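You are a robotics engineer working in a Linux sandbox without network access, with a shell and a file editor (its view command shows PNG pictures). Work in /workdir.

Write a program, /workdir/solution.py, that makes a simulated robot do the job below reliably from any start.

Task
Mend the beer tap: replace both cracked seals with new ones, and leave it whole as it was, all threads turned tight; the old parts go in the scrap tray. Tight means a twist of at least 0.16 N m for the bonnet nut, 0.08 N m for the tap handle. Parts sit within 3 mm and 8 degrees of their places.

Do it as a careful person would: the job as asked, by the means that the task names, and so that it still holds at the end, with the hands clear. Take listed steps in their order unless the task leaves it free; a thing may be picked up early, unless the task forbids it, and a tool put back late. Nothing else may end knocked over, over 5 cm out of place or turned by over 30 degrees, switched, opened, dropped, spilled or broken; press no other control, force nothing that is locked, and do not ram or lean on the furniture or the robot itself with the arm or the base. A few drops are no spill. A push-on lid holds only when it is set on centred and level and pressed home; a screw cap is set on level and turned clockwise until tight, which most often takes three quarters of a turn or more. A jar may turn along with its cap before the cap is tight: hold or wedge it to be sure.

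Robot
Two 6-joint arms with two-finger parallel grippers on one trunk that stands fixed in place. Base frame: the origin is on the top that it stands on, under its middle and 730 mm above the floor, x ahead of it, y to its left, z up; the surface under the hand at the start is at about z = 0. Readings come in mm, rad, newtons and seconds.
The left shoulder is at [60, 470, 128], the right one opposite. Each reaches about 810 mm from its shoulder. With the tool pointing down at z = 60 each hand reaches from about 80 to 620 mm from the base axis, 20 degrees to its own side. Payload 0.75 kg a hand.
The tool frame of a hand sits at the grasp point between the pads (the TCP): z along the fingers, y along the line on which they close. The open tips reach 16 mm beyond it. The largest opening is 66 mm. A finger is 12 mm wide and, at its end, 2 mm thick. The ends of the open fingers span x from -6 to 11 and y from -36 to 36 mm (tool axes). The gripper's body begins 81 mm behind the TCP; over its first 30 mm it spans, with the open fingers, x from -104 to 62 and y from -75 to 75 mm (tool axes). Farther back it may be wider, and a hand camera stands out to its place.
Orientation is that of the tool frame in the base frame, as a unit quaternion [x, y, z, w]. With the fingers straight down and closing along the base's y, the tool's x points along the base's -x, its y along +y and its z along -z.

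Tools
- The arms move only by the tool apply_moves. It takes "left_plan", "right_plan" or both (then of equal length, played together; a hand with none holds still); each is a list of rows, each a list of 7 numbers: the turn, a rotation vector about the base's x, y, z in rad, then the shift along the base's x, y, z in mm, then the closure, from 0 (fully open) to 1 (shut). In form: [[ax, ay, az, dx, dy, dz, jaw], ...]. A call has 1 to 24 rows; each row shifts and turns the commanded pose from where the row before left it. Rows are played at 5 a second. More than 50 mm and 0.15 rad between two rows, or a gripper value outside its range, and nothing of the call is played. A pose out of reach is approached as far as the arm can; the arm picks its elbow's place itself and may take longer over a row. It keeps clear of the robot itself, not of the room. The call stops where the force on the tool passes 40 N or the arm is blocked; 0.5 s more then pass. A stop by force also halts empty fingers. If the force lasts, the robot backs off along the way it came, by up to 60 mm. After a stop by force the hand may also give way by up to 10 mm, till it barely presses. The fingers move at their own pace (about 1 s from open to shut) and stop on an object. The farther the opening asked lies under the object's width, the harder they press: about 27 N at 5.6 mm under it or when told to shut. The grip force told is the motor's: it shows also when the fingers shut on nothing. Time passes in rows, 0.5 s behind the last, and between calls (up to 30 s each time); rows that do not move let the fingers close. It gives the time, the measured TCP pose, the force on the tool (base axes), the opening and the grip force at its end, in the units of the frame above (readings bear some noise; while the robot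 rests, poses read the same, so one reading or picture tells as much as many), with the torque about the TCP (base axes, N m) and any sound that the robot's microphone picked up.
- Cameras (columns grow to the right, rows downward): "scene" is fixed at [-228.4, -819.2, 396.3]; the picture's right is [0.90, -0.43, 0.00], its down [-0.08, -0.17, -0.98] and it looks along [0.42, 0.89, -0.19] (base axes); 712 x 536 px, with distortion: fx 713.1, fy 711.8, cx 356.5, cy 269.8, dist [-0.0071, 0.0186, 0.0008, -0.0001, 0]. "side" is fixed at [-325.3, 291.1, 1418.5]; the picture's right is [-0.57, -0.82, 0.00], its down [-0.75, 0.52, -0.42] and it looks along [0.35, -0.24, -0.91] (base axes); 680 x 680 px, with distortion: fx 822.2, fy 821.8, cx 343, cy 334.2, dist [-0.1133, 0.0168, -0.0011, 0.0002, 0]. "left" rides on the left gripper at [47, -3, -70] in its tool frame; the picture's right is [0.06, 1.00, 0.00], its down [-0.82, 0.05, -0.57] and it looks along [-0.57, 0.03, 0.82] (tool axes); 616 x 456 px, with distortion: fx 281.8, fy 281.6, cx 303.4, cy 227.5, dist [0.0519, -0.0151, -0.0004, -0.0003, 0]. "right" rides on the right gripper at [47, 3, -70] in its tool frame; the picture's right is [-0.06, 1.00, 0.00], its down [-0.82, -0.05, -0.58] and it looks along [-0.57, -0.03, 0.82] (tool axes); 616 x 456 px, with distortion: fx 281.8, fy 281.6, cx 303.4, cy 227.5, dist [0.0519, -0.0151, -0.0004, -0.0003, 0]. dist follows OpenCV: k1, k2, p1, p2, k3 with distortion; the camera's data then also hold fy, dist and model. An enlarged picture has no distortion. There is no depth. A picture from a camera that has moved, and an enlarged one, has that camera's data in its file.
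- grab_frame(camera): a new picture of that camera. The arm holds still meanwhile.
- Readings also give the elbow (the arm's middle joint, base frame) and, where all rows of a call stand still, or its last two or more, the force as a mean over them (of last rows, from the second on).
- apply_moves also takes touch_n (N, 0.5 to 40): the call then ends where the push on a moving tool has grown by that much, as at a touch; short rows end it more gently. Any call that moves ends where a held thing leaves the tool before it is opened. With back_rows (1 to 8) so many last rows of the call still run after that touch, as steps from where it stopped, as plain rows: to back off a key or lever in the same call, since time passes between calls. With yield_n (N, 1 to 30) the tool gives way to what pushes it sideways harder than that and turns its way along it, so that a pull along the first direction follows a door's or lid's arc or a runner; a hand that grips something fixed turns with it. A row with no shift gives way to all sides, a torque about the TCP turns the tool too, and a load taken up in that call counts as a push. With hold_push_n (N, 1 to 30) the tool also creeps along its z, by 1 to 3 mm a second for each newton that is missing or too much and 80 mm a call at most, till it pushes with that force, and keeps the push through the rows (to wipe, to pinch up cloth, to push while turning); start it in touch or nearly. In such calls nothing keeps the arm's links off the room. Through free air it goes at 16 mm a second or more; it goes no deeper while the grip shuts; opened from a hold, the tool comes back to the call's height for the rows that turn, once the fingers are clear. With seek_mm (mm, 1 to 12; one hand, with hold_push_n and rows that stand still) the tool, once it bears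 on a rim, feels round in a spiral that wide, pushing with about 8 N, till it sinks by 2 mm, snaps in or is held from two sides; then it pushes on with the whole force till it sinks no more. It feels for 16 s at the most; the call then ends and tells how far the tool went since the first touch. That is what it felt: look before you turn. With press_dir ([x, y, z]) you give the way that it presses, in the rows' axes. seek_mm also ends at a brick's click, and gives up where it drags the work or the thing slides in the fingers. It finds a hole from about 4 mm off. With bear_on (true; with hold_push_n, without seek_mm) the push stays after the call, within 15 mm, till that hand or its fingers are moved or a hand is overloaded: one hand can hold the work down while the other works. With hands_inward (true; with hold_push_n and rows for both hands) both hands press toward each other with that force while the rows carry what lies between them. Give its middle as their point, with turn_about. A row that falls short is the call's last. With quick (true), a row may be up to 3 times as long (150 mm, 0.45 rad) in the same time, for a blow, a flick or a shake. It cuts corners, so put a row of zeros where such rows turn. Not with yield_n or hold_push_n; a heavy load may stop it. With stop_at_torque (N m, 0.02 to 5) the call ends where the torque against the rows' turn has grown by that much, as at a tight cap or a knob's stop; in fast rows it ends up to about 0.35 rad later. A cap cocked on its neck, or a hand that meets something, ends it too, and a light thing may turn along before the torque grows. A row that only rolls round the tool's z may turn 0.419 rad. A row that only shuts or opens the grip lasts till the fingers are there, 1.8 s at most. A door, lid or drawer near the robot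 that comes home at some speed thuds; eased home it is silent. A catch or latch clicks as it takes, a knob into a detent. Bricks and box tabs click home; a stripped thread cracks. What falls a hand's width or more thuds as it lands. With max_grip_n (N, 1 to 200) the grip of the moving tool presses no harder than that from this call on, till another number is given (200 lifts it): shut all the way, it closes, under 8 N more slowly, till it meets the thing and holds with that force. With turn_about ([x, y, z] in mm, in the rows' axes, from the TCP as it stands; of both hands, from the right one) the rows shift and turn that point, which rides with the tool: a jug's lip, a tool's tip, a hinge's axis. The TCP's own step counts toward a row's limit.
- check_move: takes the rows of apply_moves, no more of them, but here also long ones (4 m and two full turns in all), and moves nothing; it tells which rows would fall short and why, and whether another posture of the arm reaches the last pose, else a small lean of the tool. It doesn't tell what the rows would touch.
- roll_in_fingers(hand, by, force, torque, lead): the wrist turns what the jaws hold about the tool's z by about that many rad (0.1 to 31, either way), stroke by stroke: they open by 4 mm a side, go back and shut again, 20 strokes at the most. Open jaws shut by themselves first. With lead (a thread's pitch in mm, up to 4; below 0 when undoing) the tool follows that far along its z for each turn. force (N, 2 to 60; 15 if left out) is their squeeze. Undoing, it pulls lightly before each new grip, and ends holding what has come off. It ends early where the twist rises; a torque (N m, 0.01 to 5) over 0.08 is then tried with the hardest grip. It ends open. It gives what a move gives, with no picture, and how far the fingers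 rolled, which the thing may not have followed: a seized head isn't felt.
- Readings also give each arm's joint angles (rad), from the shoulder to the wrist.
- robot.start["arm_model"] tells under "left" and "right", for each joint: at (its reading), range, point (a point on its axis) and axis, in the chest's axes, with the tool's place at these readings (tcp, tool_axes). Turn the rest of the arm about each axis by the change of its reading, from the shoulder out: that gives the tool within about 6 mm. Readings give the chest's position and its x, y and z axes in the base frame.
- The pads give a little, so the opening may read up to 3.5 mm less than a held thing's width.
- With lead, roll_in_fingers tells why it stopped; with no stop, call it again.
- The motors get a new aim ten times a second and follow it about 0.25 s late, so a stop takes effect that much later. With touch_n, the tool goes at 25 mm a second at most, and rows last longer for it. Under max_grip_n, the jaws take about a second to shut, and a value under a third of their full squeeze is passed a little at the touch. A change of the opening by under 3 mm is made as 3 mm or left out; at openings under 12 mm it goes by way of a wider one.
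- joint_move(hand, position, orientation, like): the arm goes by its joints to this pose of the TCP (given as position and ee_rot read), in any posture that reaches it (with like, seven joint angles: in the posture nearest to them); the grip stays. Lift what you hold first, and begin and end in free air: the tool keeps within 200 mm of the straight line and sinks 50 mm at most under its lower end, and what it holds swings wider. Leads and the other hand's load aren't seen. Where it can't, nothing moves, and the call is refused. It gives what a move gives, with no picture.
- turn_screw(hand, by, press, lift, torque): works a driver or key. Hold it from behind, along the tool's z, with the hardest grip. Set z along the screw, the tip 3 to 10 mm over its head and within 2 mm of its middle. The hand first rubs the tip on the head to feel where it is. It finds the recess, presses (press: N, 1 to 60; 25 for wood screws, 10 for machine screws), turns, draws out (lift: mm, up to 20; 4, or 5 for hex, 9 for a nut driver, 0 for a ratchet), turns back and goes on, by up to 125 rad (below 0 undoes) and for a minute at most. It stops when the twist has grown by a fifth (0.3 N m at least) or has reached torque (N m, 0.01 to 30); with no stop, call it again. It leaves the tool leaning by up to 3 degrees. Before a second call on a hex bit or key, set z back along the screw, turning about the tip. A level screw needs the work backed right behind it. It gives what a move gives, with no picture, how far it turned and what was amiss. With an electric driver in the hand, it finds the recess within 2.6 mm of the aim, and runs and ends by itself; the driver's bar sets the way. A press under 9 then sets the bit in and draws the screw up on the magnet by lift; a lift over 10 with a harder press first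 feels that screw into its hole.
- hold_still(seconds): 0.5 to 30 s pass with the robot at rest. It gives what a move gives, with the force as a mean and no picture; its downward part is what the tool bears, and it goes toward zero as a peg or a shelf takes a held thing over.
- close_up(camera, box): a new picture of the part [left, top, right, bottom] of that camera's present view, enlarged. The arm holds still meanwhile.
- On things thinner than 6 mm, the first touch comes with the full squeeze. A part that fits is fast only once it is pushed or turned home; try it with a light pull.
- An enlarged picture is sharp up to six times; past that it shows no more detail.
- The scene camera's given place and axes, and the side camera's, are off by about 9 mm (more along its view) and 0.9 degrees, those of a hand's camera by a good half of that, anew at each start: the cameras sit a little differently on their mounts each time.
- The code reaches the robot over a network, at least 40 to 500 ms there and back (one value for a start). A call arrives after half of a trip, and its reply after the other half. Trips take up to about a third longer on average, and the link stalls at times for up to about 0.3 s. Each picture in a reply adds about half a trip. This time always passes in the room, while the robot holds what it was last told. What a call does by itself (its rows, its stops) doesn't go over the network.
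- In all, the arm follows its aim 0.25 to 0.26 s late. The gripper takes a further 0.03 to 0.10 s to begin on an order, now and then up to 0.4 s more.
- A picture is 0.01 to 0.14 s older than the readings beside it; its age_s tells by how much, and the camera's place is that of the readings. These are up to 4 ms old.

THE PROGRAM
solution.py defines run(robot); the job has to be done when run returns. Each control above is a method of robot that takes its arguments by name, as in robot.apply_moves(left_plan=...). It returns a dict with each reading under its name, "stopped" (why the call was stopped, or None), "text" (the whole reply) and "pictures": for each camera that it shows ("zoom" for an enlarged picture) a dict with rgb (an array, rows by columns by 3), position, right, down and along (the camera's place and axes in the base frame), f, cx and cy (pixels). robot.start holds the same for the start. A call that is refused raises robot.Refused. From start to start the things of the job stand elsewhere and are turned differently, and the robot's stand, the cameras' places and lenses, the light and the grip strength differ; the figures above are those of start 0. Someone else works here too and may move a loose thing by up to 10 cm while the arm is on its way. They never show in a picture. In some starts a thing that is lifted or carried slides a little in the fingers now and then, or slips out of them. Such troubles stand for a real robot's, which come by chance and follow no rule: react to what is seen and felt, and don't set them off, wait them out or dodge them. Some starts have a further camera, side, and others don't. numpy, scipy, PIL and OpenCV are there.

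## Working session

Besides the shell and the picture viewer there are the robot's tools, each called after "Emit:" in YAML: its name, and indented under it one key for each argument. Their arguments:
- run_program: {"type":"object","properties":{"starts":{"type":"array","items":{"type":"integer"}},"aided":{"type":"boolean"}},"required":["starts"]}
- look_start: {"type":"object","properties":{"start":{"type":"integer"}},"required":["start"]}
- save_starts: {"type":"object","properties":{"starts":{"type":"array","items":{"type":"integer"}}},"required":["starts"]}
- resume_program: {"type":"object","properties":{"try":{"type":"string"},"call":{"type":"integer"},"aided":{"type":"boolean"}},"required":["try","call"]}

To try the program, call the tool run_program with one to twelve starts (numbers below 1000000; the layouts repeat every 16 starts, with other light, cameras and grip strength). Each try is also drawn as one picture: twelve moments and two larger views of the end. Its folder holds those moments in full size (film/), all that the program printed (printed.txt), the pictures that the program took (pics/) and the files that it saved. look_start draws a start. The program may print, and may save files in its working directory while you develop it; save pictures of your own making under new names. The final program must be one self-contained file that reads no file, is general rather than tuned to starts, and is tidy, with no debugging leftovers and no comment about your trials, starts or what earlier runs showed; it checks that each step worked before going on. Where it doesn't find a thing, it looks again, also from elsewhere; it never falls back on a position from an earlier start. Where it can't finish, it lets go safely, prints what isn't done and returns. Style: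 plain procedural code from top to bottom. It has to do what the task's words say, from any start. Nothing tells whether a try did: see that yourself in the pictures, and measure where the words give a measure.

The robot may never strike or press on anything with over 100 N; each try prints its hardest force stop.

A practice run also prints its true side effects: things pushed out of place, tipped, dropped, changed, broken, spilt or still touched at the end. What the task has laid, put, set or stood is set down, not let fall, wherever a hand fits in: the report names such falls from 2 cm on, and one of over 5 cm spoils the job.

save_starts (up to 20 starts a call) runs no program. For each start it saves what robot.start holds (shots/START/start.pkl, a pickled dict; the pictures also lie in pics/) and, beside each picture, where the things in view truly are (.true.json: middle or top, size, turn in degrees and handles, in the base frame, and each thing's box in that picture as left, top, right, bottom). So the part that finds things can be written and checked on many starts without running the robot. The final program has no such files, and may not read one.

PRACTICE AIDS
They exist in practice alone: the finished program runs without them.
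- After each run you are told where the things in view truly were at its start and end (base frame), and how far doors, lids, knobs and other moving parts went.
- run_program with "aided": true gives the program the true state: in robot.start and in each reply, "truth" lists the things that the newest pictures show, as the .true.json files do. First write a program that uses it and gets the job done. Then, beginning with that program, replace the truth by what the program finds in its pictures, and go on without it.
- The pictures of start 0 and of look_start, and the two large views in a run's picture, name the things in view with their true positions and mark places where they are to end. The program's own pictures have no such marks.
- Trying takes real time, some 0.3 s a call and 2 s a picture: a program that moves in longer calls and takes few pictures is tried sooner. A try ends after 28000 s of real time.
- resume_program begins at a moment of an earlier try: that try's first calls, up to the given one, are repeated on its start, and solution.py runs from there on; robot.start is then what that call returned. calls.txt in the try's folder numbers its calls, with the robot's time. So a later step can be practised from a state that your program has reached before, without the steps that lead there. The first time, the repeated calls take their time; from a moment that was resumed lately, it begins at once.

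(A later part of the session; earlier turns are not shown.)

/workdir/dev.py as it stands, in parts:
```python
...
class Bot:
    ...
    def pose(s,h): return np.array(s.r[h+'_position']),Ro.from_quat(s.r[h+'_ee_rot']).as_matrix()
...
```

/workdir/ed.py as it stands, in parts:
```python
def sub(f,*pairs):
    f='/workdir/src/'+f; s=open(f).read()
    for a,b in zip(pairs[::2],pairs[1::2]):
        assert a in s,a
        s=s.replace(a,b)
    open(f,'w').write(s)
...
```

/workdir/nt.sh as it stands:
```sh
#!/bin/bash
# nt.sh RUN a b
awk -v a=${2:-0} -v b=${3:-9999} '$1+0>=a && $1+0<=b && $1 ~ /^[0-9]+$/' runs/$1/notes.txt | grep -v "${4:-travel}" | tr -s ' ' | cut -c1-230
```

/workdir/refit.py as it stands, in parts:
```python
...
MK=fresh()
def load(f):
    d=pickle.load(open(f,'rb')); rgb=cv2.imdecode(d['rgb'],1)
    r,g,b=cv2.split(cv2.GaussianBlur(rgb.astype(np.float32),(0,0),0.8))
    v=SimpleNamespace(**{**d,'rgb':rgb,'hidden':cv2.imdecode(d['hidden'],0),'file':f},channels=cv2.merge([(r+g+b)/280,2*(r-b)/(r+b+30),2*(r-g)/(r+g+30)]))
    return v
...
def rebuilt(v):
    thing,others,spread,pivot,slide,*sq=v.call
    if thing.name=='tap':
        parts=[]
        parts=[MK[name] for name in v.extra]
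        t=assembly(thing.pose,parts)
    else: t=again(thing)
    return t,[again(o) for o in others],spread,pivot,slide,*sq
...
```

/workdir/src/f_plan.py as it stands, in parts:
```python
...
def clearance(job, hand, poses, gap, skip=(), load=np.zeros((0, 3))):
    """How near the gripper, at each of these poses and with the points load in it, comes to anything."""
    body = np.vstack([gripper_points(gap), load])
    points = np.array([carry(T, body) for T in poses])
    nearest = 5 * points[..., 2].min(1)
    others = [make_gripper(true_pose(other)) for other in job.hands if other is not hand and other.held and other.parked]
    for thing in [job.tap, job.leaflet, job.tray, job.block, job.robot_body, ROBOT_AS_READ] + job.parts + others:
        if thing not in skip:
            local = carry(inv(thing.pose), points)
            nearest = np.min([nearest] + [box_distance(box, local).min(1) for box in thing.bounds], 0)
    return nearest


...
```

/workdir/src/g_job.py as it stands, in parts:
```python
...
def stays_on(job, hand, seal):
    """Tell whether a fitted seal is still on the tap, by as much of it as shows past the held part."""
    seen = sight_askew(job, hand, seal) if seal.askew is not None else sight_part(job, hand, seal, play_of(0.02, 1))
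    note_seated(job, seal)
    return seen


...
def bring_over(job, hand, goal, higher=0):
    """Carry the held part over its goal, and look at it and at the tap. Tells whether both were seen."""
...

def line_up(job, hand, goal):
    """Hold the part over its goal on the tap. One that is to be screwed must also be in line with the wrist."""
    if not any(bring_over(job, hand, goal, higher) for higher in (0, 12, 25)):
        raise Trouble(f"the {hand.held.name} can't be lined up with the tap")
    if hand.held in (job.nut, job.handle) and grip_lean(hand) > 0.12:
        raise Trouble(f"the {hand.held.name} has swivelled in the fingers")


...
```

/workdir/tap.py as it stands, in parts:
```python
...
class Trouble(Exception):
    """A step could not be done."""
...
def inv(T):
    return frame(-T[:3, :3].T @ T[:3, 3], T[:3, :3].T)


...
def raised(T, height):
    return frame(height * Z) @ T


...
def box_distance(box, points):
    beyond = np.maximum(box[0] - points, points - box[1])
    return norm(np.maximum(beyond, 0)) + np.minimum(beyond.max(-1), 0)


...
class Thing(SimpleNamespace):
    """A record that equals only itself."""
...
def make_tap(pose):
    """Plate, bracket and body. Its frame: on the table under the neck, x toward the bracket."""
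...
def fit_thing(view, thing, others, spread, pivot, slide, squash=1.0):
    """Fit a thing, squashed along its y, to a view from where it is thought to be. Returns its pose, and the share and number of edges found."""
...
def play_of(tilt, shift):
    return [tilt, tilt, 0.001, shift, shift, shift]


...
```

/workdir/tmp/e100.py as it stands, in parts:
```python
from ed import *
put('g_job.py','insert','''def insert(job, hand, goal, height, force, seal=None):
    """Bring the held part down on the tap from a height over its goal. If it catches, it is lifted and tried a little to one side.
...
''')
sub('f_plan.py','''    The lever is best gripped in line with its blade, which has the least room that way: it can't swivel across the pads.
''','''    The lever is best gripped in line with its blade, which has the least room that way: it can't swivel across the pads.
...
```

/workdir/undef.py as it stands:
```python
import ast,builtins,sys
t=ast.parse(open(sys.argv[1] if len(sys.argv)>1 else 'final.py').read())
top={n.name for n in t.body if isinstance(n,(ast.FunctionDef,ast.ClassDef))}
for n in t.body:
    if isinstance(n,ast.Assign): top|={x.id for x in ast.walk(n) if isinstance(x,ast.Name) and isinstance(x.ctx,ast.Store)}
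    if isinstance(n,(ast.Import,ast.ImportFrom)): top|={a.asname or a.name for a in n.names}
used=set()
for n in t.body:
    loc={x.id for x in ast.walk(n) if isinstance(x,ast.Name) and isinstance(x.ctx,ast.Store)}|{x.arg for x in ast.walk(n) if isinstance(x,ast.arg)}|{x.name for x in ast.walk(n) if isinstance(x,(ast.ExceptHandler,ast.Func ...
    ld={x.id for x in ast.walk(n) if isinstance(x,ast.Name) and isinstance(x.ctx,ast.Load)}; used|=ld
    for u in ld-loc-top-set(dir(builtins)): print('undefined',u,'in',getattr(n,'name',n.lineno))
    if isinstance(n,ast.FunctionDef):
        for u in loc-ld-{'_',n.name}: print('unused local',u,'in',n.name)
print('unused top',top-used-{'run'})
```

```bash
cd /workdir && cat > tmp/e101.py <<'E'
from ed import *
sub('f_plan.py','''    """How near the gripper, at each of these poses and with the points load in it, comes to anything."""
''','''    """How near the gripper, at each of these poses and with the points load in it, comes to anything.

    The leaflet is given a wider berth, as it faces the back of the hand, whose place is known least well.
    """
''','''            nearest = np.min([nearest] + [box_distance(box, local).min(1) for box in thing.bounds], 0)
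''','''            nearest = np.min([nearest] + [box_distance(box, local).min(1) - 13 * (thing is job.leaflet) for box in thing.bounds], 0)
''')
E
./py tmp/e101.py; ./go.sh | tail -1; python undef.py; cat refit.py | head -40; sed -n 1,58p src/e_see.py
```

```text
unused top set()
"""refit.py 'glob of view files' name  -> refit with the present models, contact sheet"""
import sys,glob,pickle,cv2,numpy as np,tap
from tap import *
np.set_printoptions(precision=2,suppress=True,linewidth=200)
def fresh():
    class R:
        start={'pictures':{h:{'f':1,'cx':1,'cy':1,'rgb':np.zeros((1,1,3))} for h in('left','right')}}
    tr,sw=tap.take_readings,tap.swing_to; tap.take_readings=tap.swing_to=lambda *a:None
    j=tap.begin(R); tap.take_readings,tap.swing_to=tr,sw
    return {t.name:t for t in j.parts+[j.tap,j.tray,j.block]}
MK=fresh()
def load(f):
    d=pickle.load(open(f,'rb')); rgb=cv2.imdecode(d['rgb'],1)
    r,g,b=cv2.split(cv2.GaussianBlur(rgb.astype(np.float32),(0,0),0.8))
    v=SimpleNamespace(**{**d,'rgb':rgb,'hidden':cv2.imdecode(d['hidden'],0),'file':f},channels=cv2.merge([(r+g+b)/280,2*(r-b)/(r+b+30),2*(r-g)/(r+g+30)]))
    return v
def again(t):
    return Thing(**{**vars(MK[t.name]),'pose':t.pose})
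def rebuilt(v):
    thing,others,spread,pivot,slide,*sq=v.call
    if thing.name=='tap':
        parts=[]
        parts=[MK[name] for name in v.extra]
        t=assembly(thing.pose,parts)
    else: t=again(thing)
    return t,[again(o) for o in others],spread,pivot,slide,*sq
def draw(v,label):
    im=(255*(v.rgb/255.)**0.7).astype(np.uint8); im[v.hidden>0]=im[v.hidden>0]//2+np.array([0,0,40],np.uint8)
    for uv,found in getattr(v,'debug',[])[-1:]:
        for p,f in zip(uv,found): cv2.circle(im,tuple((p*16).astype(int)),20,(0,255,0) if f else (255,0,255),-1,cv2.LINE_AA,4)
    cv2.putText(im,label,(5,445),0,.8,(255,255,0),2); return im[...,::-1]
def sheet(ims,cols=None):
    cols=cols or (2 if len(ims)<=4 else 3 if len(ims)<=9 else 4 if len(ims)<=16 else 5)
    ims=ims+[ims[0]*0]*(-len(ims)%cols); m=np.vstack([np.hstack(ims[i:i+cols]) for i in range(0,len(ims),cols)])
    s=min(1,1600/m.shape[1]); cv2.imwrite('tmp/m.png',cv2.resize(m,None,fx=s,fy=s,interpolation=cv2.INTER_AREA))
def views(pat,name):
    for f in sorted(glob.glob(f'runs/{pat}.pkl')):
        d=pickle.load(open(f,'rb'))
        if name in d['name'] and d.get('call'): yield load(f)
if __name__=='__main__':
# ---------------------------------------------------------------- seeing
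TABLE_COLOUR = np.array([165, 135, 95])


def cover(view, points, margin, hidden=1):
    """Mark the part of a view that these points span as hidden, or as not hidden."""
    hull = cv2.convexHull(pixels(view, points).astype(np.int32))
    cv2.fillConvexPoly(view.hidden, hull, hidden)
    cv2.polylines(view.hidden, [hull], True, hidden, int(2 * margin * view.f / 100) + 1)


def cover_fingers(view, hand):
    for side in (-1, 1):
        cover(view, carry(true_pose(hand), finger_points(hand.gap, side)), 0.5)


def table_colour(rgb):
    """The commonest warm hue in the part of a hand's picture that its fingers leave free."""
    colours = cv2.GaussianBlur(rgb, (0, 0), 2)[:len(rgb) // 3:3, ::3].reshape(-1, 3) + 1.0
    hues = np.log(colours[:, :2] / colours[:, 2:])
    hue = np.median(hues[(hues[:, 0] > 0.25) & (hues[:, 0] < 1.1) & (colours[:, 0] > 50)], 0)
    return np.median(colours[norm(hues - hue) < 0.15], 0)


def take_view(job, hand, points=None, margin=12):
    """A picture from a hand's camera, enlarged around some points. Its channels are brightness, warmth and redness."""
    take_readings(job, job.robot.hold_still(seconds=0.5))
    middle, half = hand.size / 2, hand.size / 2
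    if points is not None:
        uv = pixels(SimpleNamespace(pose=true_pose(hand) @ hand.mount, f=hand.f, centre=hand.centre), points)
        low, high = np.clip(uv.min(0) - margin, 0, hand.size), np.clip(uv.max(0) + margin, 0, hand.size)
        half = half * np.clip(np.max((high - low) / hand.size), 0.2, 1)
        middle = np.clip((low + high) / 2, half, hand.size - half)
    pic = job.robot.close_up(camera=hand.name, box=[int(v) for v in (*(middle - half), *(middle + half))])["pictures"]["zoom"]
    return as_view(hand, pic)


def as_view(hand, pic):
    if hand.mount is None:
        u, _, vt = np.linalg.svd(np.column_stack([pic["right"], pic["down"], pic["along"]]))
        hand.mount = inv(hand.read) @ frame(pic["position"], u @ vt)
        hand.gains = TABLE_COLOUR / table_colour(pic["rgb"])
    r, g, b = cv2.split(cv2.GaussianBlur((pic["rgb"] * hand.gains).astype(np.float32), (0, 0), 0.8))
    view = SimpleNamespace(pose=true_pose(hand) @ hand.mount, f=pic["f"], centre=np.array([pic["cx"], pic["cy"]]),
                           channels=cv2.merge([(r + g + b) / 280, 2 * (r - b) / (r + b + 30), 2 * (r - g) / (r + g + 30)]),
                           hidden=np.zeros(r.shape, np.uint8), hand=hand, read=hand.read)
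    cover_fingers(view, hand)
    view.rgb = np.clip(pic["rgb"] * hand.gains, 0, 255).astype(np.uint8)  # DEV
    return view


def calibrate_camera(job, hand):
    """Find how the camera truly sits on its hand, from the open fingers in its picture. Tells whether they were made out."""
    view, tool = take_view(job, hand), true_pose(hand)
    view.hidden[:] = 0
    edges = finger_edges(hand.gap)
    starts = [T for farther in (-16, -8, 0, 8, 16) for T in slide_edges(view, frame(farther * view.pose[:3, 2]) @ tool, edges, 16)]
    fits = [fit_edges(view, T, edges, tool, [0.008] * 3 + [6] * 3, hand.mount[:3, 3], (16, 10, 6, 4, 2, 1.5, 1.5)) for T in starts]
```

```bash
cd /workdir && cat > tmp/t2.py <<'E'
from refit import *
import re
def steps(d): return {int(l.split()[2]):int(l.split()[0]) for l in open(d+'/notes.txt') if ' == ' in l[:9]}
def share(v,name):
    thing,others,*_=rebuilt(v)
    seal=Thing(**{**vars(MK[name]),'pose':raised(v.T,MK[name].seat)})
    others=[Thing(**{**vars(o),'pose':v.T@inv(thing.pose)@o.pose if False else o.pose}) for o in others if o.name!=name]
    T,s,n=fit_thing(v,seal,[make_tap(v.T)]+others,play_of(0.02,1),seal.hold*Z,2.5)
    return '%.2f/%d'%(s,n)
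for d in sorted(glob.glob('runs/091_start*')+glob.glob('runs/089_start15*')):
    S=steps(d); o=[]
    for step,name in((10,'upper new seal'),(8,'upper new seal'),(8,'lower new seal')):
        r=[]
        for f in sorted(glob.glob(d+'/view_*.pkl')):
            n=int(f.split('_')[-2])
            if S[step]<n<S[step+1]:
                v=load(f)
                if v.name=='tap' and v.call and any(x.name==('bonnet nut' if step==10 else 'lever') and x.pose[2,3]>120 for x in v.call[1]): r.append(share(v,name))
        o.append(r[:3])
    print(d[-3:],*o)
E
./py tmp/t2.py
```

```text
150 ['0.06/1'] ['0.61/28'] ['0.46/27']
151 ['0.63/32'] ['0.09/6'] ['0.42/30']
152 ['0.35/6'] ['0.08/7', '0.06/4', '0.09/6'] ['0.46/37', '0.49/36', '0.63/47']
153 ['0.62/33'] ['0.29/15'] ['0.46/32']
154 ['0.59/17'] ['0.10/6'] ['0.64/45']
155 ['0.39/7'] ['0.21/13'] ['0.48/33']
156 ['0.64/32'] ['0.12/8'] ['0.50/36']
157 ['0.71/37'] ['0.07/5'] ['0.51/39']
158 ['0.47/26', '0.74/26'] ['0.25/15', '0.23/14'] ['0.48/33', '0.45/32']
159 ['0.48/28'] ['0.12/8'] ['0.49/40']
160 ['0.52/24'] ['0.10/7'] ['0.57/43']
161 ['0.59/27'] ['0.21/13'] ['0.51/37']
162 ['0.55/12'] ['0.28/15'] ['0.60/42']
164 ['0.41/30'] ['0.35/16'] ['0.57/35']
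165 ['0.33/19'] ['0.11/7'] ['0.44/31']
166 ['0.27/18', '0.69/43', '0.71/47'] ['0.92/33', '0.00/0', '0.00/0'] ['1.00/39', '0.00/0', '0.07/5']
200 ['0.55/33'] ['0.25/17'] ['0.56/41']
203 ['0.59/41'] ['0.03/2', '0.06/4', '0.06/4'] ['0.61/47', '0.61/47', '0.61/46']
207 ['0.29/10'] ['0.11/7'] ['0.53/38']
209 ['0.79/23'] ['0.08/6'] ['0.50/38']
```

```bash
cd /workdir && cat > tmp/e102.py <<'E'
from ed import *
sub('g_job.py','''def line_up(job, hand, goal):
    """Hold the part over its goal on the tap. One that is to be screwed must also be in line with the wrist."""
    if not any(bring_over(job, hand, goal, higher) for higher in (0, 12, 25)):
        raise Trouble(f"the {hand.held.name} can't be lined up with the tap")
''','''def line_up(job, hand, goal, seal=None):
    """Hold the part over its goal, with the tap and any given seal on it in sight. One that is to be screwed must be in line with the wrist."""
    if not any(bring_over(job, hand, goal, higher) and (not seal or stays_on(job, hand, seal)) for higher in (0, 12, 25)):
        raise Trouble(f"the {hand.held.name} can't be lined up with the {(seal or job.tap).name}")
''','''        line_up(job, hand, goal)
        if seal and not stays_on(job, hand, seal):
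            raise Trouble(f"the {seal.name} isn't on the tap any more")
''','''        line_up(job, hand, goal, seal)
''')
E
./py tmp/e102.py; ./go.sh | tail -1; python undef.py; grep -n "def line_up" -A26 src/g_job.py
```

```text
unused top set()
280:def line_up(job, hand, goal, seal=None):
281-    """Hold the part over its goal, with the tap and any given seal on it in sight. One that is to be screwed must be in line with the wrist."""
282-    if not any(bring_over(job, hand, goal, higher) and (not seal or stays_on(job, hand, seal)) for higher in (0, 12, 25)):
283-        raise Trouble(f"the {hand.held.name} can't be lined up with the {(seal or job.tap).name}")
284-    if hand.held in (job.nut, job.handle) and grip_lean(hand) > 0.12:
285-        raise Trouble(f"the {hand.held.name} has swivelled in the fingers")
286-
287-
288-def insert(job, hand, goal, height, force, seal=None):
289-    """Bring the held part down on the tap from a height over its goal. If it catches, it is lifted and tried a little to one side.
290-
291-    The seal that it goes through or over may come up with it, and is looked at each time.
292-    """
293-    for aside in ((0, 0), (0.7, 0), (-0.7, 0), (0, 1), (0, -1), (1.4, 0), (-1.4, 0)):
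294-        if lower(job, hand, frame(job.tap.pose[:3, :2] @ aside) @ goal @ hand.grip, foot_in(hand), height, force, 4.5):
295-            return
296-        lift(job, hand)
297-        line_up(job, hand, goal, seal)
298-    raise Trouble(f"the {hand.held.name} doesn't go down into its place")
299-
300-
301-def stand_on(job, hand, spots):
302-    """Lower the held part, upright, on one of these spots. One that is gripped very low stays just above it."""
303-    part = hand.held
304-    tips = carry(hand.grip, np.vstack([finger_points(opening_for(part), side) for side in (-1, 1)]))
305-    drop = max(4 - tips[:, 2].min(), 0)
306-    goal = best_goal(job, hand, (raised(spot, drop) for spot in spots))
```

Emit:
run_program:
  starts: [166,182,161,177,200,168,169,167,170,171,173,175]
  aided: true

```text
start 166: the program ran to its end; ended at 1084 s after 679 calls; force stops 0; side effects: none; picture: runs/092_start166/film.png
truly, at the start (base frame, mm): new seal middle [304.0, 284.0, 5.0], turned -72.0 degrees; tap lever middle [275.0, -50.0, 109.0], turned -90.0 degrees; new seal middle [174.0, 6.0, 5.0], turned -10.0 degrees; bonnet nut middle [275.0, -50.0, 103.0], turned -90.0 degrees; tap handle middle [275.0, -50.0, 175.0], turned -90.0 degrees; tap scrap top [292.0, -284.0, 4.0], turned -63.0 degrees; spares block middle [190.0, 137.0, 8.0], turned -55.0 degrees; scrap tray middle [292.0, -284.0, 13.0], turned -63.0 degrees; leaflet middle [535.0, -81.0, 133.0], turned -76.0 degrees
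truly, at the end (base frame, mm): new seal middle [276.0, -50.0, 113.0], turned 10.0 degrees; tap lever middle [276.0, -50.0, 109.0], turned -92.0 degrees; new seal middle [275.0, -51.0, 93.0], turned 6.0 degrees; bonnet nut middle [275.0, -50.0, 103.0], turned 118.0 degrees; tap handle middle [276.0, -50.0, 175.0], turned 61.0 degrees; cracked seal middle [311.0, -292.0, 9.0], turned -110.0 degrees; cracked seal middle [279.0, -266.0, 9.0], turned -98.0 degrees; tap scrap top [292.0, -284.0, 4.0], turned -63.0 degrees; scrap tray middle [292.0, -284.0, 13.0], turned -63.0 degrees; spares block middle [190.0, 137.0, 8.0], turned -55.0 degrees; leaflet middle [535.0, -81.0, 133.0], turned -76.0 degrees
done 679

start 182: the program ran to its end; ended at 1100 s after 671 calls; force stops 0; side effects: none; picture: runs/092_start182/film.png
truly, at the start (base frame, mm): new seal middle [304.0, 284.0, 5.0], turned -72.0 degrees; tap lever middle [275.0, -50.0, 109.0], turned -90.0 degrees; new seal middle [174.0, 6.0, 5.0], turned -10.0 degrees; bonnet nut middle [275.0, -50.0, 103.0], turned -90.0 degrees; tap handle middle [275.0, -50.0, 175.0], turned -90.0 degrees; tap scrap top [292.0, -284.0, 4.0], turned -63.0 degrees; spares block middle [190.0, 137.0, 8.0], turned -55.0 degrees; scrap tray middle [292.0, -284.0, 13.0], turned -63.0 degrees; leaflet middle [535.0, -81.0, 133.0], turned -76.0 degrees
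truly, at the end (base frame, mm): new seal middle [276.0, -51.0, 113.0], turned 14.0 degrees; tap lever middle [276.0, -50.0, 109.0], turned -91.0 degrees; new seal middle [275.0, -51.0, 93.0], turned 0.0 degrees; bonnet nut middle [275.0, -50.0, 103.0], turned 116.0 degrees; tap handle middle [276.0, -50.0, 175.0], turned 66.0 degrees; cracked seal middle [311.0, -292.0, 9.0], turned -74.0 degrees; cracked seal middle [281.0, -265.0, 9.0], turned -76.0 degrees; tap scrap top [292.0, -284.0, 4.0], turned -63.0 degrees; scrap tray middle [292.0, -284.0, 13.0], turned -63.0 degrees; spares block middle [190.0, 137.0, 8.0], turned -55.0 degrees; leaflet middle [535.0, -81.0, 133.0], turned -76.0 degrees
done 671
403  upper new seal isn't where it was

start 161: the program ran to its end; ended at 1295 s after 700 calls; force stops 0; side effects: none; picture: runs/092_start161/film.png
truly, at the start (base frame, mm): new seal middle [215.0, 105.0, 5.0], turned 67.0 degrees; tap lever middle [125.0, 0.0, 109.0], turned -90.0 degrees; new seal middle [203.0, -21.0, 13.0], turned -179.0 degrees; bonnet nut middle [125.0, 0.0, 103.0], turned -90.0 degrees; tap handle middle [125.0, 0.0, 175.0], turned -90.0 degrees; tap scrap top [190.0, -241.0, 4.0], turned -59.0 degrees; leaflet middle [411.0, 43.0, 133.0], turned -89.0 degrees; scrap tray middle [190.0, -241.0, 13.0], turned -59.0 degrees; spares block middle [201.0, 243.0, 8.0], turned -68.0 degrees
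truly, at the end (base frame, mm): new seal middle [125.0, -1.0, 93.0], turned 155.0 degrees; tap lever middle [125.0, 0.0, 109.0], turned -90.0 degrees; new seal middle [125.0, 0.0, 113.0], turned -166.0 degrees; bonnet nut middle [125.0, 0.0, 103.0], turned 106.0 degrees; tap handle middle [125.0, 0.0, 175.0], turned 69.0 degrees; cracked seal middle [210.0, -251.0, 9.0], turned -99.0 degrees; cracked seal middle [177.0, -226.0, 9.0], turned -90.0 degrees; tap scrap top [190.0, -241.0, 4.0], turned -59.0 degrees; scrap tray middle [190.0, -241.0, 13.0], turned -59.0 degrees; spares block middle [201.0, 243.0, 8.0], turned -68.0 degrees; leaflet middle [411.0, 43.0, 133.0], turned -89.0 degrees
done 700

start 177: the program ran to its end; ended at 1261 s after 730 calls; force stops 0; side effects: none; picture: runs/092_start177/film.png
truly, at the start (base frame, mm): new seal middle [215.0, 105.0, 5.0], turned 67.0 degrees; tap lever middle [125.0, 0.0, 109.0], turned -90.0 degrees; new seal middle [203.0, -21.0, 13.0], turned -179.0 degrees; bonnet nut middle [125.0, 0.0, 103.0], turned -90.0 degrees; tap handle middle [125.0, 0.0, 175.0], turned -90.0 degrees; tap scrap top [190.0, -241.0, 4.0], turned -59.0 degrees; leaflet middle [411.0, 43.0, 133.0], turned -89.0 degrees; scrap tray middle [190.0, -241.0, 13.0], turned -59.0 degrees; spares block middle [201.0, 243.0, 8.0], turned -68.0 degrees
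truly, at the end (base frame, mm): new seal middle [125.0, -1.0, 93.0], turned 156.0 degrees; tap lever middle [126.0, 0.0, 109.0], turned -90.0 degrees; new seal middle [126.0, -1.0, 113.0], turned -154.0 degrees; bonnet nut middle [125.0, 0.0, 103.0], turned 98.0 degrees; tap handle middle [126.0, 0.0, 175.0], turned 65.0 degrees; cracked seal middle [206.0, -253.0, 9.0], turned -95.0 degrees; cracked seal middle [181.0, -226.0, 9.0], turned -91.0 degrees; tap scrap top [190.0, -241.0, 4.0], turned -59.0 degrees; spares block middle [201.0, 243.0, 8.0], turned -68.0 degrees; scrap tray middle [190.0, -241.0, 13.0], turned -59.0 degrees; leaflet middle [411.0, 43.0, 133.0], turned -89.0 degrees
done 730

start 200: the program ran to its end; ended at 1190 s after 675 calls; force stops 0; side effects: none; picture: runs/092_start200/film.png
truly, at the start (base frame, mm): new seal middle [192.0, 105.0, 5.0], turned 74.0 degrees; tap lever middle [125.0, 0.0, 109.0], turned -90.0 degrees; new seal middle [110.0, 286.0, 11.0], turned -175.0 degrees; bonnet nut middle [125.0, 0.0, 103.0], turned -90.0 degrees; tap handle middle [125.0, 0.0, 175.0], turned -90.0 degrees; tap scrap top [284.0, -213.0, 4.0], turned -95.0 degrees; leaflet middle [351.0, 96.0, 133.0], turned -97.0 degrees; spares block middle [89.0, 218.0, 8.0], turned -84.0 degrees; scrap tray middle [284.0, -213.0, 13.0], turned -95.0 degrees
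truly, at the end (base frame, mm): new seal middle [125.0, -1.0, 93.0], turned 163.0 degrees; tap lever middle [125.0, 0.0, 109.0], turned -92.0 degrees; new seal middle [125.0, 0.0, 113.0], turned -72.0 degrees; bonnet nut middle [125.0, 0.0, 103.0], turned 125.0 degrees; tap handle middle [125.0, 0.0, 175.0], turned 42.0 degrees; cracked seal middle [281.0, -194.0, 9.0], turned 171.0 degrees; cracked seal middle [280.0, -231.0, 9.0], turned -100.0 degrees; tap scrap top [284.0, -213.0, 4.0], turned -95.0 degrees; scrap tray middle [284.0, -213.0, 13.0], turned -95.0 degrees; spares block middle [89.0, 218.0, 8.0], turned -84.0 degrees; leaflet middle [351.0, 96.0, 133.0], turned -97.0 degrees
done 675

start 168: the program ran to its end; ended at 1051 s after 639 calls; force stops 0; side effects: none; picture: runs/092_start168/film.png
truly, at the start (base frame, mm): new seal middle [192.0, 105.0, 5.0], turned 74.0 degrees; tap lever middle [125.0, 0.0, 109.0], turned -90.0 degrees; new seal middle [110.0, 286.0, 11.0], turned -175.0 degrees; bonnet nut middle [125.0, 0.0, 103.0], turned -90.0 degrees; tap handle middle [125.0, 0.0, 175.0], turned -90.0 degrees; tap scrap top [284.0, -213.0, 4.0], turned -95.0 degrees; leaflet middle [351.0, 96.0, 133.0], turned -97.0 degrees; scrap tray middle [284.0, -213.0, 13.0], turned -95.0 degrees; spares block middle [89.0, 218.0, 8.0], turned -84.0 degrees
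truly, at the end (base frame, mm): new seal middle [125.0, -1.0, 93.0], turned 162.0 degrees; tap lever middle [126.0, 0.0, 109.0], turned -93.0 degrees; new seal middle [125.0, -1.0, 113.0], turned -99.0 degrees; bonnet nut middle [125.0, 0.0, 103.0], turned 126.0 degrees; tap handle middle [126.0, 0.0, 175.0], turned 75.0 degrees; cracked seal middle [281.0, -193.0, 9.0], turned 158.0 degrees; cracked seal middle [282.0, -231.0, 9.0], turned -101.0 degrees; tap scrap top [284.0, -213.0, 4.0], turned -95.0 degrees; scrap tray middle [284.0, -213.0, 13.0], turned -95.0 degrees; spares block middle [89.0, 218.0, 8.0], turned -84.0 degrees; leaflet middle [351.0, 96.0, 133.0], turned -97.0 degrees
done 639

start 169: the program ran to its end; ended at 1257 s after 767 calls; force stops 0; side effects: none; picture: runs/092_start169/film.png
truly, at the start (base frame, mm): new seal middle [261.0, 200.0, 5.0], turned -57.0 degrees; tap lever middle [175.0, -50.0, 109.0], turned -90.0 degrees; new seal middle [258.0, -23.0, 13.0], turned 24.0 degrees; bonnet nut middle [175.0, -50.0, 103.0], turned -90.0 degrees; tap handle middle [175.0, -50.0, 175.0], turned -90.0 degrees; tap scrap top [217.0, -260.0, 4.0], turned -80.0 degrees; leaflet middle [426.0, -15.0, 133.0], turned -84.0 degrees; scrap tray middle [217.0, -260.0, 13.0], turned -80.0 degrees; spares block middle [120.0, 61.0, 8.0], turned -115.0 degrees
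truly, at the end (base frame, mm): new seal middle [174.0, -50.0, 113.0], turned 6.0 degrees; tap lever middle [175.0, -50.0, 109.0], turned -90.0 degrees; new seal middle [175.0, -49.0, 93.0], turned 174.0 degrees; bonnet nut middle [175.0, -50.0, 103.0], turned 102.0 degrees; tap handle middle [175.0, -50.0, 175.0], turned 80.0 degrees; cracked seal middle [222.0, -292.0, 9.0], turned -174.0 degrees; cracked seal middle [212.0, -249.0, 9.0], turned -102.0 degrees; tap scrap top [217.0, -259.0, 4.0], turned -80.0 degrees; scrap tray middle [217.0, -259.0, 13.0], turned -80.0 degrees; spares block middle [120.0, 61.0, 8.0], turned -115.0 degrees; leaflet middle [426.0, -15.0, 133.0], turned -84.0 degrees
done 767

start 167: the program ran to its end; ended at 1266 s after 667 calls; force stops 0; side effects: none; picture: runs/092_start167/film.png
truly, at the start (base frame, mm): new seal middle [97.0, 110.0, 5.0], turned -1.0 degrees; tap lever middle [125.0, 0.0, 109.0], turned -90.0 degrees; new seal middle [259.0, 280.0, 5.0], turned -28.0 degrees; bonnet nut middle [125.0, 0.0, 103.0], turned -90.0 degrees; tap handle middle [125.0, 0.0, 175.0], turned -90.0 degrees; tap scrap top [151.0, -184.0, 4.0], turned -102.0 degrees; leaflet middle [358.0, -17.0, 133.0], turned -84.0 degrees; spares block middle [99.0, 244.0, 8.0], turned -83.0 degrees
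truly, at the end (base frame, mm): new seal middle [125.0, 1.0, 93.0], turned 45.0 degrees; tap lever middle [125.0, 0.0, 109.0], turned -90.0 degrees; new seal middle [125.0, 0.0, 113.0], turned -14.0 degrees; bonnet nut middle [125.0, 0.0, 103.0], turned 108.0 degrees; tap handle middle [125.0, 0.0, 175.0], turned 132.0 degrees; cracked seal middle [135.0, -200.0, 9.0], turned -60.0 degrees; cracked seal middle [152.0, -165.0, 9.0], turned -86.0 degrees; tap scrap top [151.0, -184.0, 4.0], turned -102.0 degrees; spares block middle [99.0, 244.0, 8.0], turned -83.0 degrees; scrap tray middle [151.0, -184.0, 13.0], turned -102.0 degrees; leaflet middle [358.0, -17.0, 133.0], turned -84.0 degrees
done 667

start 170: the program ran to its end; ended at 1224 s after 777 calls; force stops 0; side effects: none; picture: runs/092_start170/film.png
truly, at the start (base frame, mm): new seal middle [354.0, 111.0, 11.0], turned 109.0 degrees; tap lever middle [275.0, 50.0, 109.0], turned -90.0 degrees; new seal middle [145.0, 49.0, 5.0], turned -161.0 degrees; bonnet nut middle [275.0, 50.0, 103.0], turned -90.0 degrees; tap handle middle [275.0, 50.0, 175.0], turned -90.0 degrees; tap scrap top [275.0, -164.0, 4.0], turned -58.0 degrees; spares block middle [238.0, 242.0, 8.0], turned -58.0 degrees; leaflet middle [542.0, 112.0, 133.0], turned -93.0 degrees; narrow segment middle [313.0, -743.0, 13.0], turned -98.0 degrees; scrap tray middle [275.0, -164.0, 13.0], turned -58.0 degrees; narrow segment middle [208.0, -747.0, 13.0], turned -79.0 degrees
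truly, at the end (base frame, mm): new seal middle [275.0, 49.0, 113.0], turned -177.0 degrees; new seal middle [274.0, 50.0, 93.0], turned -164.0 degrees; bonnet nut middle [275.0, 50.0, 103.0], turned 108.0 degrees; tap handle middle [275.0, 50.0, 175.0], turned 63.0 degrees; cracked seal middle [294.0, -178.0, 9.0], turned -42.0 degrees; cracked seal middle [269.0, -145.0, 9.0], turned -2.0 degrees; tap scrap top [275.0, -164.0, 4.0], turned -58.0 degrees; spares block middle [238.0, 242.0, 8.0], turned -58.0 degrees; scrap tray middle [275.0, -164.0, 13.0], turned -58.0 degrees; leaflet middle [542.0, 112.0, 133.0], turned -93.0 degrees
done 777
487  upper new seal isn't in the fingers | 554  bonnet nut isn't where it was | 605  bonnet nut has slipped out of the fingers

start 171: the program ran to its end; ended at 1020 s after 626 calls; force stops 0; side effects: none; picture: runs/092_start171/film.png
truly, at the start (base frame, mm): new seal middle [213.0, 148.0, 5.0], turned 74.0 degrees; tap lever middle [175.0, 50.0, 109.0], turned -90.0 degrees; new seal middle [285.0, 82.0, 5.0], turned -149.0 degrees; bonnet nut middle [175.0, 50.0, 103.0], turned -90.0 degrees; tap handle middle [175.0, 50.0, 175.0], turned -90.0 degrees; tap scrap top [136.0, -222.0, 4.0], turned -96.0 degrees; leaflet middle [418.0, 44.0, 133.0], turned -90.0 degrees; spares block middle [108.0, 143.0, 8.0], turned -126.0 degrees; scrap tray middle [136.0, -222.0, 13.0], turned -96.0 degrees
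truly, at the end (base frame, mm): new seal middle [175.0, 51.0, 93.0], turned 65.0 degrees; tap lever middle [175.0, 50.0, 109.0], turned -90.0 degrees; new seal middle [175.0, 50.0, 113.0], turned 24.0 degrees; bonnet nut middle [175.0, 50.0, 103.0], turned 88.0 degrees; tap handle middle [175.0, 51.0, 175.0], turned 42.0 degrees; cracked seal middle [116.0, -241.0, 9.0], turned -68.0 degrees; cracked seal middle [135.0, -209.0, 9.0], turned -4.0 degrees; tap scrap top [136.0, -222.0, 4.0], turned -96.0 degrees; scrap tray middle [136.0, -222.0, 13.0], turned -96.0 degrees; spares block middle [108.0, 143.0, 8.0], turned -126.0 degrees; leaflet middle [418.0, 44.0, 133.0], turned -90.0 degrees; narrow segment middle [108.0, -747.0, 13.0], turned -79.0 degrees
done 626

start 173: the program ran to its end; ended at 1354 s after 643 calls; force stops 0; side effects: none; picture: runs/092_start173/film.png
truly, at the start (base frame, mm): new seal middle [186.0, 164.0, 5.0], turned -20.0 degrees; tap lever middle [275.0, 50.0, 109.0], turned -90.0 degrees; new seal middle [345.0, 120.0, 9.0], turned -162.0 degrees; bonnet nut middle [275.0, 50.0, 103.0], turned -90.0 degrees; tap handle middle [275.0, 50.0, 175.0], turned -90.0 degrees; tap scrap top [302.0, -168.0, 4.0], turned -119.0 degrees; spares block middle [333.0, 279.0, 8.0], turned -77.0 degrees; leaflet middle [543.0, 39.0, 133.0], turned -80.0 degrees; narrow segment middle [313.0, -743.0, 13.0], turned -98.0 degrees; narrow segment middle [208.0, -747.0, 13.0], turned -79.0 degrees; scrap tray middle [302.0, -168.0, 13.0], turned -119.0 degrees
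truly, at the end (base frame, mm): new seal middle [275.0, 49.0, 93.0], turned -29.0 degrees; tap lever middle [274.0, 50.0, 109.0], turned -91.0 degrees; new seal middle [275.0, 50.0, 113.0], turned 119.0 degrees; bonnet nut middle [275.0, 50.0, 103.0], turned 112.0 degrees; tap handle middle [274.0, 50.0, 175.0], turned 73.0 degrees; cracked seal middle [277.0, -177.0, 9.0], turned 177.0 degrees; cracked seal middle [311.0, -150.0, 9.0], turned 4.0 degrees; tap scrap top [302.0, -168.0, 4.0], turned -119.0 degrees; spares block middle [333.0, 279.0, 8.0], turned -77.0 degrees; scrap tray middle [302.0, -168.0, 13.0], turned -119.0 degrees; narrow segment middle [313.0, -743.0, 13.0], turned -98.0 degrees
done 643

start 175: the program ran to its end; ended at 1318 s after 785 calls; force stops 0; side effects: none; picture: runs/092_start175/film.png
truly, at the start (base frame, mm): new seal middle [218.0, 147.0, 5.0], turned 113.0 degrees; tap lever middle [175.0, 50.0, 109.0], turned -90.0 degrees; new seal middle [136.0, 98.0, 11.0], turned -112.0 degrees; bonnet nut middle [175.0, 50.0, 103.0], turned -90.0 degrees; tap handle middle [175.0, 50.0, 175.0], turned -90.0 degrees; tap scrap top [201.0, -168.0, 4.0], turned -80.0 degrees; leaflet middle [452.0, 132.0, 133.0], turned -82.0 degrees; spares block middle [247.0, 243.0, 8.0], turned -81.0 degrees; narrow segment middle [213.0, -743.0, 13.0], turned -98.0 degrees
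truly, at the end (base frame, mm): new seal middle [175.0, 49.0, 93.0], turned 114.0 degrees; tap lever middle [175.0, 50.0, 109.0], turned -91.0 degrees; new seal middle [175.0, 50.0, 113.0], turned -150.0 degrees; bonnet nut middle [175.0, 50.0, 103.0], turned 111.0 degrees; tap handle middle [175.0, 50.0, 175.0], turned 79.0 degrees; cracked seal middle [211.0, -183.0, 9.0], turned -139.0 degrees; cracked seal middle [191.0, -152.0, 9.0], turned -5.0 degrees; tap scrap top [201.0, -168.0, 4.0], turned -80.0 degrees; spares block middle [247.0, 243.0, 8.0], turned -81.0 degrees; scrap tray middle [201.0, -168.0, 13.0], turned -80.0 degrees; leaflet middle [452.0, 132.0, 133.0], turned -82.0 degrees; narrow segment middle [213.0, -743.0, 13.0], turned -98.0 degrees; narrow segment middle [108.0, -747.0, 13.0], turned -79.0 degrees
done 785
657  bonnet nut doesn't get tight
```

```bash
cd /workdir; python undef.py; wc -l final.py; grep -n 'note(\|keep(\|audit(\|DEV\|dbg' final.py | head; ./nt.sh 092_start167 0 2000 zzz | grep -i twist | cut -c1-220
```

```text
unused top set()
1860 final.py
563 twists [18.0 20.0 7.0 26.0 29.0 29.0]
574 twists [19.0 55.0 61.0 65.0 57.0 23.0]
650 twists [8.0 20.0 23.0 33.0 38.0 50.0]
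```

```bash
cd /workdir; ./nt.sh 092_start175 560 900 zzz | cut -c1-200 | head -80; grep -n "def screw_on" -A75 src/g_job.py
```

```text
560 down -2.00 [-0.8 -0.1 -0.0] 6.30
562 pull 8 0.00 -9.80 36.20
563 pull 10 0.00 -13.50 36.20
564 pull 12 0.10 -16.50 36.20
568 regrip 4.31 1.61 [1.2 0.5]
573 regrip 1.41 1.41 [0.4 -0.1]
578 regrip 1.21 1.21 [0.3 0.5]
581 STOP left stopped in row 12 (left hand): the torque grew by the amount asked; the commanded pose is now the measured one
587 twists [10.0 19.0 24.0 31.0 30.0 32.0]
589 regrip -0.89 -0.89 [-0.8 0.7]
592 STOP left stopped in row 2 (left hand): the torque grew by the amount asked; the commanded pose is now the measured one
598 twists [20.0 8.0 9.0 22.0 31.0 36.0]
600 regrip -0.69 -0.69 [1.0 0.9]
603 STOP left stopped in row 2 (left hand): the torque grew by the amount asked; the commanded pose is now the measured one
609 twists [21.0 27.0 12.0 17.0 28.0 30.0]
611 regrip -0.69 -0.69 [1.0 1.0]
614 STOP left stopped in row 2 (left hand): the torque grew by the amount asked; the commanded pose is now the measured one
620 twists [16.0 31.0 24.0 16.0 11.0 28.0]
622 regrip -0.59 -0.59 [1.3 0.8]
625 STOP left stopped in row 2 (left hand): the torque grew by the amount asked; the commanded pose is now the measured one
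631 twists [31.0 54.0 42.0 46.0 25.0 20.0]
633 regrip -0.69 -0.69 [0.6 1.4]
636 STOP left stopped in row 2 (left hand): the torque grew by the amount asked; the commanded pose is now the measured one
642 twists [24.0 34.0 30.0 33.0 25.0 20.0]
644 regrip -0.99 -0.99 [1.3 1.9]
647 STOP left stopped in row 2 (left hand): the torque grew by the amount asked; the commanded pose is now the measured one
653 twists [17.0 29.0 26.0 16.0 6.0 33.0]
655 regrip -0.99 -0.99 [1.4 2.1]
657 TROUBLE the bonnet nut doesn't get tight
659 FIND bonnet nut
660 travel left [171.9 47.3 171.1] via [157.1 171.1] merit 0.00
663 tap left 0.90 445 0 [-0.8 0.4 0.0] [-0.3 0.1 0.0]
665 part bonnet nut 0.94 [0.1 0.1 -0.0] [-0.0 -0.2 0.0]
665 TAKE left bonnet nut
666 grip 2.25 [-0.0 -0.2 0.0 -1.5]
666 travel left [171.9 47.4 153.6] via [167.5 153.6] merit 0.00
669 tap left 0.91 441 0 [0.2 -0.1 0.1] [0.1 0.1 0.1]
671 part bonnet nut 0.96 [-0.2 -0.0 0.0] [0.1 0.1 0.0]
675 settled 1 [-0.3 1.8 -1.9] lag [-0.1 0.6 -8.5] [-0.1 -0.7 -1.4] elbow 1.32 [0.3 -0.4 -0.7]
677 tap left 0.89 383 0 [0.2 -0.3 -0.0] [-0.1 -0.0 0.1]
679 part bonnet nut 0.96 [-0.1 -0.4 -0.1] [-0.1 -0.0 -0.0]
683 settled 3 [0.4 0.4 0.2] lag [-0.4 1.2 -6.4] [-0.3 -0.9 -1.7] elbow 1.35 [-0.2 0.0 -0.3]
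685 gap 36.50
688 regrip 8.83 4.13 [1.6 1.0]
691 STOP left stopped in row 2 (left hand): the torque grew by the amount asked; the commanded pose is now the measured one
697 twists [21.0 4.0 26.0 30.0 33.0 35.0]
701 tap left 0.88 388 0 [0.1 0.1 -0.0] [0.1 -0.2 -0.2]
703 part bonnet nut 0.96 [-0.3 -0.1 0.1] [-0.0 0.1 0.0]
703 TRUTH [(w seal,175,49,93,112,0),( lever,176,50,109,-95,0),(w seal,176,50,113,-148,0),(et nut,175,50,103,111,0),(handle,123,272,35,-8,0)]
703 == 11 screw the tap handle tight
703 ready? left 4.31
703 TAKE left tap handle
704 grip 4.01 [0.0 0.0 -0.0 -0.0]
704 travel left [120.5 270.0 99.3] via [189.3 189.3] merit 0.00
707 loose tap handle 0.76 [121.1 269.7 1.4] 0 77112012211012
710 settled 0 [-0.5 0.1 -2.6] lag [-0.6 1.3 -8.0] [-0.1 -1.1 -1.5] elbow 2.28 [0.5 -0.3 0.4]
712 part tap handle 0.78 [-0.6 0.1 0.4] [0.1 -0.3 -0.0]
716 settled 3 [-0.0 0.3 1.2] lag [0.1 2.0 -7.9] [0.4 -1.0 -1.2] elbow 2.31 [0.1 0.0 0.2]
718 gap 25.90
721 in hand 0.85 1 [-0.1 -0.0 55.7] [-0.0 -0.1 0.0]
721 travel left [171.8 47.3 236.9] via [180.6 236.9] merit 0.00
723 ERR tap handle [0.1 -1.1 0.2] tool [1.1 -0.2 -0.2]
723 settled 0 [-0.6 2.4 5.6] lag [-0.2 3.4 -3.2] [-0.0 -0.4 -1.1] elbow 0.98 [-0.9 1.4 0.1]
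725 in hand 0.75 7 [-0.1 0.1 55.8] [-0.1 0.2 0.0]
727 tap left 0.84 397 0 [-0.1 0.2 1.2] [0.1 -0.0 -0.2]
729 ERR tap handle [-0.3 -0.4 0.9] tool [0.4 0.3 -0.9]
729 settled 1 [0.2 0.2 -0.0] lag [-0.2 4.0 0.0] [-0.5 -0.1 -1.2] elbow 1.06 [-0.3 0.3 -0.2]
729 down 11 [-0.2 -0.2 11.0] 0.00
730 down 8 [-0.4 -0.0 8.2] 0.50
731 down 5 [-0.5 -0.1 4.8] 0.80
732 down 3.50 [-0.3 0.4 2.8] 0.60
733 down 2.00 [-0.3 0.5 2.3] 0.70
734 down 0.50 [-0.2 -0.1 1.7] -0.10
735 down -1.00 [-0.4 0.6 0.1] 1.50
736 down -2.50 [-0.4 0.4 0.1] 2.40
737 down -4.00 [-0.3 0.2 0.1] 4.20
738 down -5.50 [-0.4 -0.1 0.0] 4.40
739 down -7.00 [-0.2 -0.3 0.0] 6.20
741 pull 8 0.40 -16.40 25.90
745 regrip 6.92 0.82 [0.9 0.8]
576:def screw_on(job, part):
577-    goal = raised(seat_of(job, part), part.thread)
578-    if part in job.fitted:
579-        hand, _ = best_hand(job, job.hands, part, [], UPRIGHT)
580-        take(job, hand, part, [], UPRIGHT)
581-        regrip(job, hand, part, -STROKE / 2, part.thread)
582-    else:
583-        if part is job.nut:  # it has to pass the upper seal, which has some play on the lever
584-            goal = frame(0.7 * (middle_of(job.new[1]) - goal[:3, 3]) * [1, 1, 0]) @ goal
585-        hand = fetch(job, job.hands, part, [goal], UPRIGHT)
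586-        goal = goal @ frame(R=rot((joints_for(hand, as_read(hand, goal @ hand.grip))[5] + STROKE / 2) * Z))
587-        line_up(job, hand, goal)
588-        insert(job, hand, goal, *((34, 5, job.new[1]) if part is job.nut else (11, 5)))
589-    for stroke in range(10):
590-        twist = turn_tight(job, hand, part)
591-        if twist > part.tight + TWIST_MARGIN:
592-            break
593-        if stroke == 0 and comes_off(job, hand):
594-            raise Trouble(f"the {part.name} doesn't catch its thread")
595-        note_fitted(job, part, True)
596-        regrip(job, hand, part, -STROKE / 2, part.thread - (stroke + 1) * STROKE_RISE)
597-    else:
598-        raise Trouble(f"the {part.name} doesn't get tight")
599-    if part is job.handle:
600-        ease_back(job, hand)
601-    leave_in_seat(job, hand, part)
602-    if part.pose[2, 3] > part.seat + 3:
603-        unscrew(job, part)
604-        raise Trouble(f"the {part.name} got tight short of its seat")
605-    print(f"The {part.name} is tight, with a twist of {twist:.2f} N m.")
606-
607-
608-def straighten(job, handle):
609-    """The lever rocks a little, so that screwing can leave the handle leaning."""
610-    hand, _ = best_hand(job, job.hands, handle, [], UPRIGHT)
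611-    for _ in range(5):
612-        lean = (middle_of(handle) - job.tap.pose[:3, 3]) * [1, 1, 0]
613-        note("   lean", lean)  # DEV
614-        if norm(lean) < 1.2:
615-            break
616-        push_to_middle(job, hand, handle, unit(lean))
617-    if not is_seated(job, handle):
618-        raise Trouble("the tap handle doesn't stand upright")
619-
620-
621-# ---------------------------------------------------------------- the job
622-def begin(robot):
623-    job = SimpleNamespace(robot=robot, hands=[make_hand(robot, "left", 1), make_hand(robot, "right", -1)], robot_body=make_robot(),
624-                          tap=make_tap(NOWHERE), leaflet=make_leaflet(), tray=make_tray(), block=make_block(),
625-                          handle=make_handle(), nut=make_nut(), lever=make_lever(), last_grip=NOWHERE, failed=[])
626-    job.old = [make_seal("lower cracked seal", DARK, NECK_TOP), make_seal("upper cracked seal", DARK, NECK_TOP + 20)]
627-    job.new = [make_seal("lower new seal", RED, NECK_TOP), make_seal("upper new seal", RED, NECK_TOP + 20)]
628-    job.fitted = [job.handle, job.nut, job.lever] + job.old
629-    job.parts = job.fitted + job.new
630-    take_readings(job, robot.start)
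631-    for hand in job.hands:
632-        swing_to(job, hand, tool_pose([200, hand.side * 380, 340], 0))
633-        hand.parked = True
634-    return job
635-
636-
637-def steps_of(job):
638-    return [("find the tap and the new seals", survey, None),
639-            ("unscrew the tap handle", unscrew, job.handle),
640-            ("unscrew the bonnet nut", unscrew, job.nut),
641-            ("scrap the upper cracked seal", scrap, job.old[1]),
642-            ("lay a new seal ready", lay_ready, job.new[0]),
643-            ("draw the lever out", draw_lever, job.lever),
644-            ("scrap the lower cracked seal", scrap, job.old[0]),
645-            ("fit the lower new seal", fit_lower_seal, job.new[0]),
646-            ("put the lever back", fit_lever, job.lever),
647-            ("fit the upper new seal", fit_upper_seal, job.new[1]),
648-            ("screw the bonnet nut tight", fit_nut, job.nut),
649-            ("screw the tap handle tight", screw_on, job.handle),
650-            ("stand the tap handle upright", straighten, job.handle)]
651-
```

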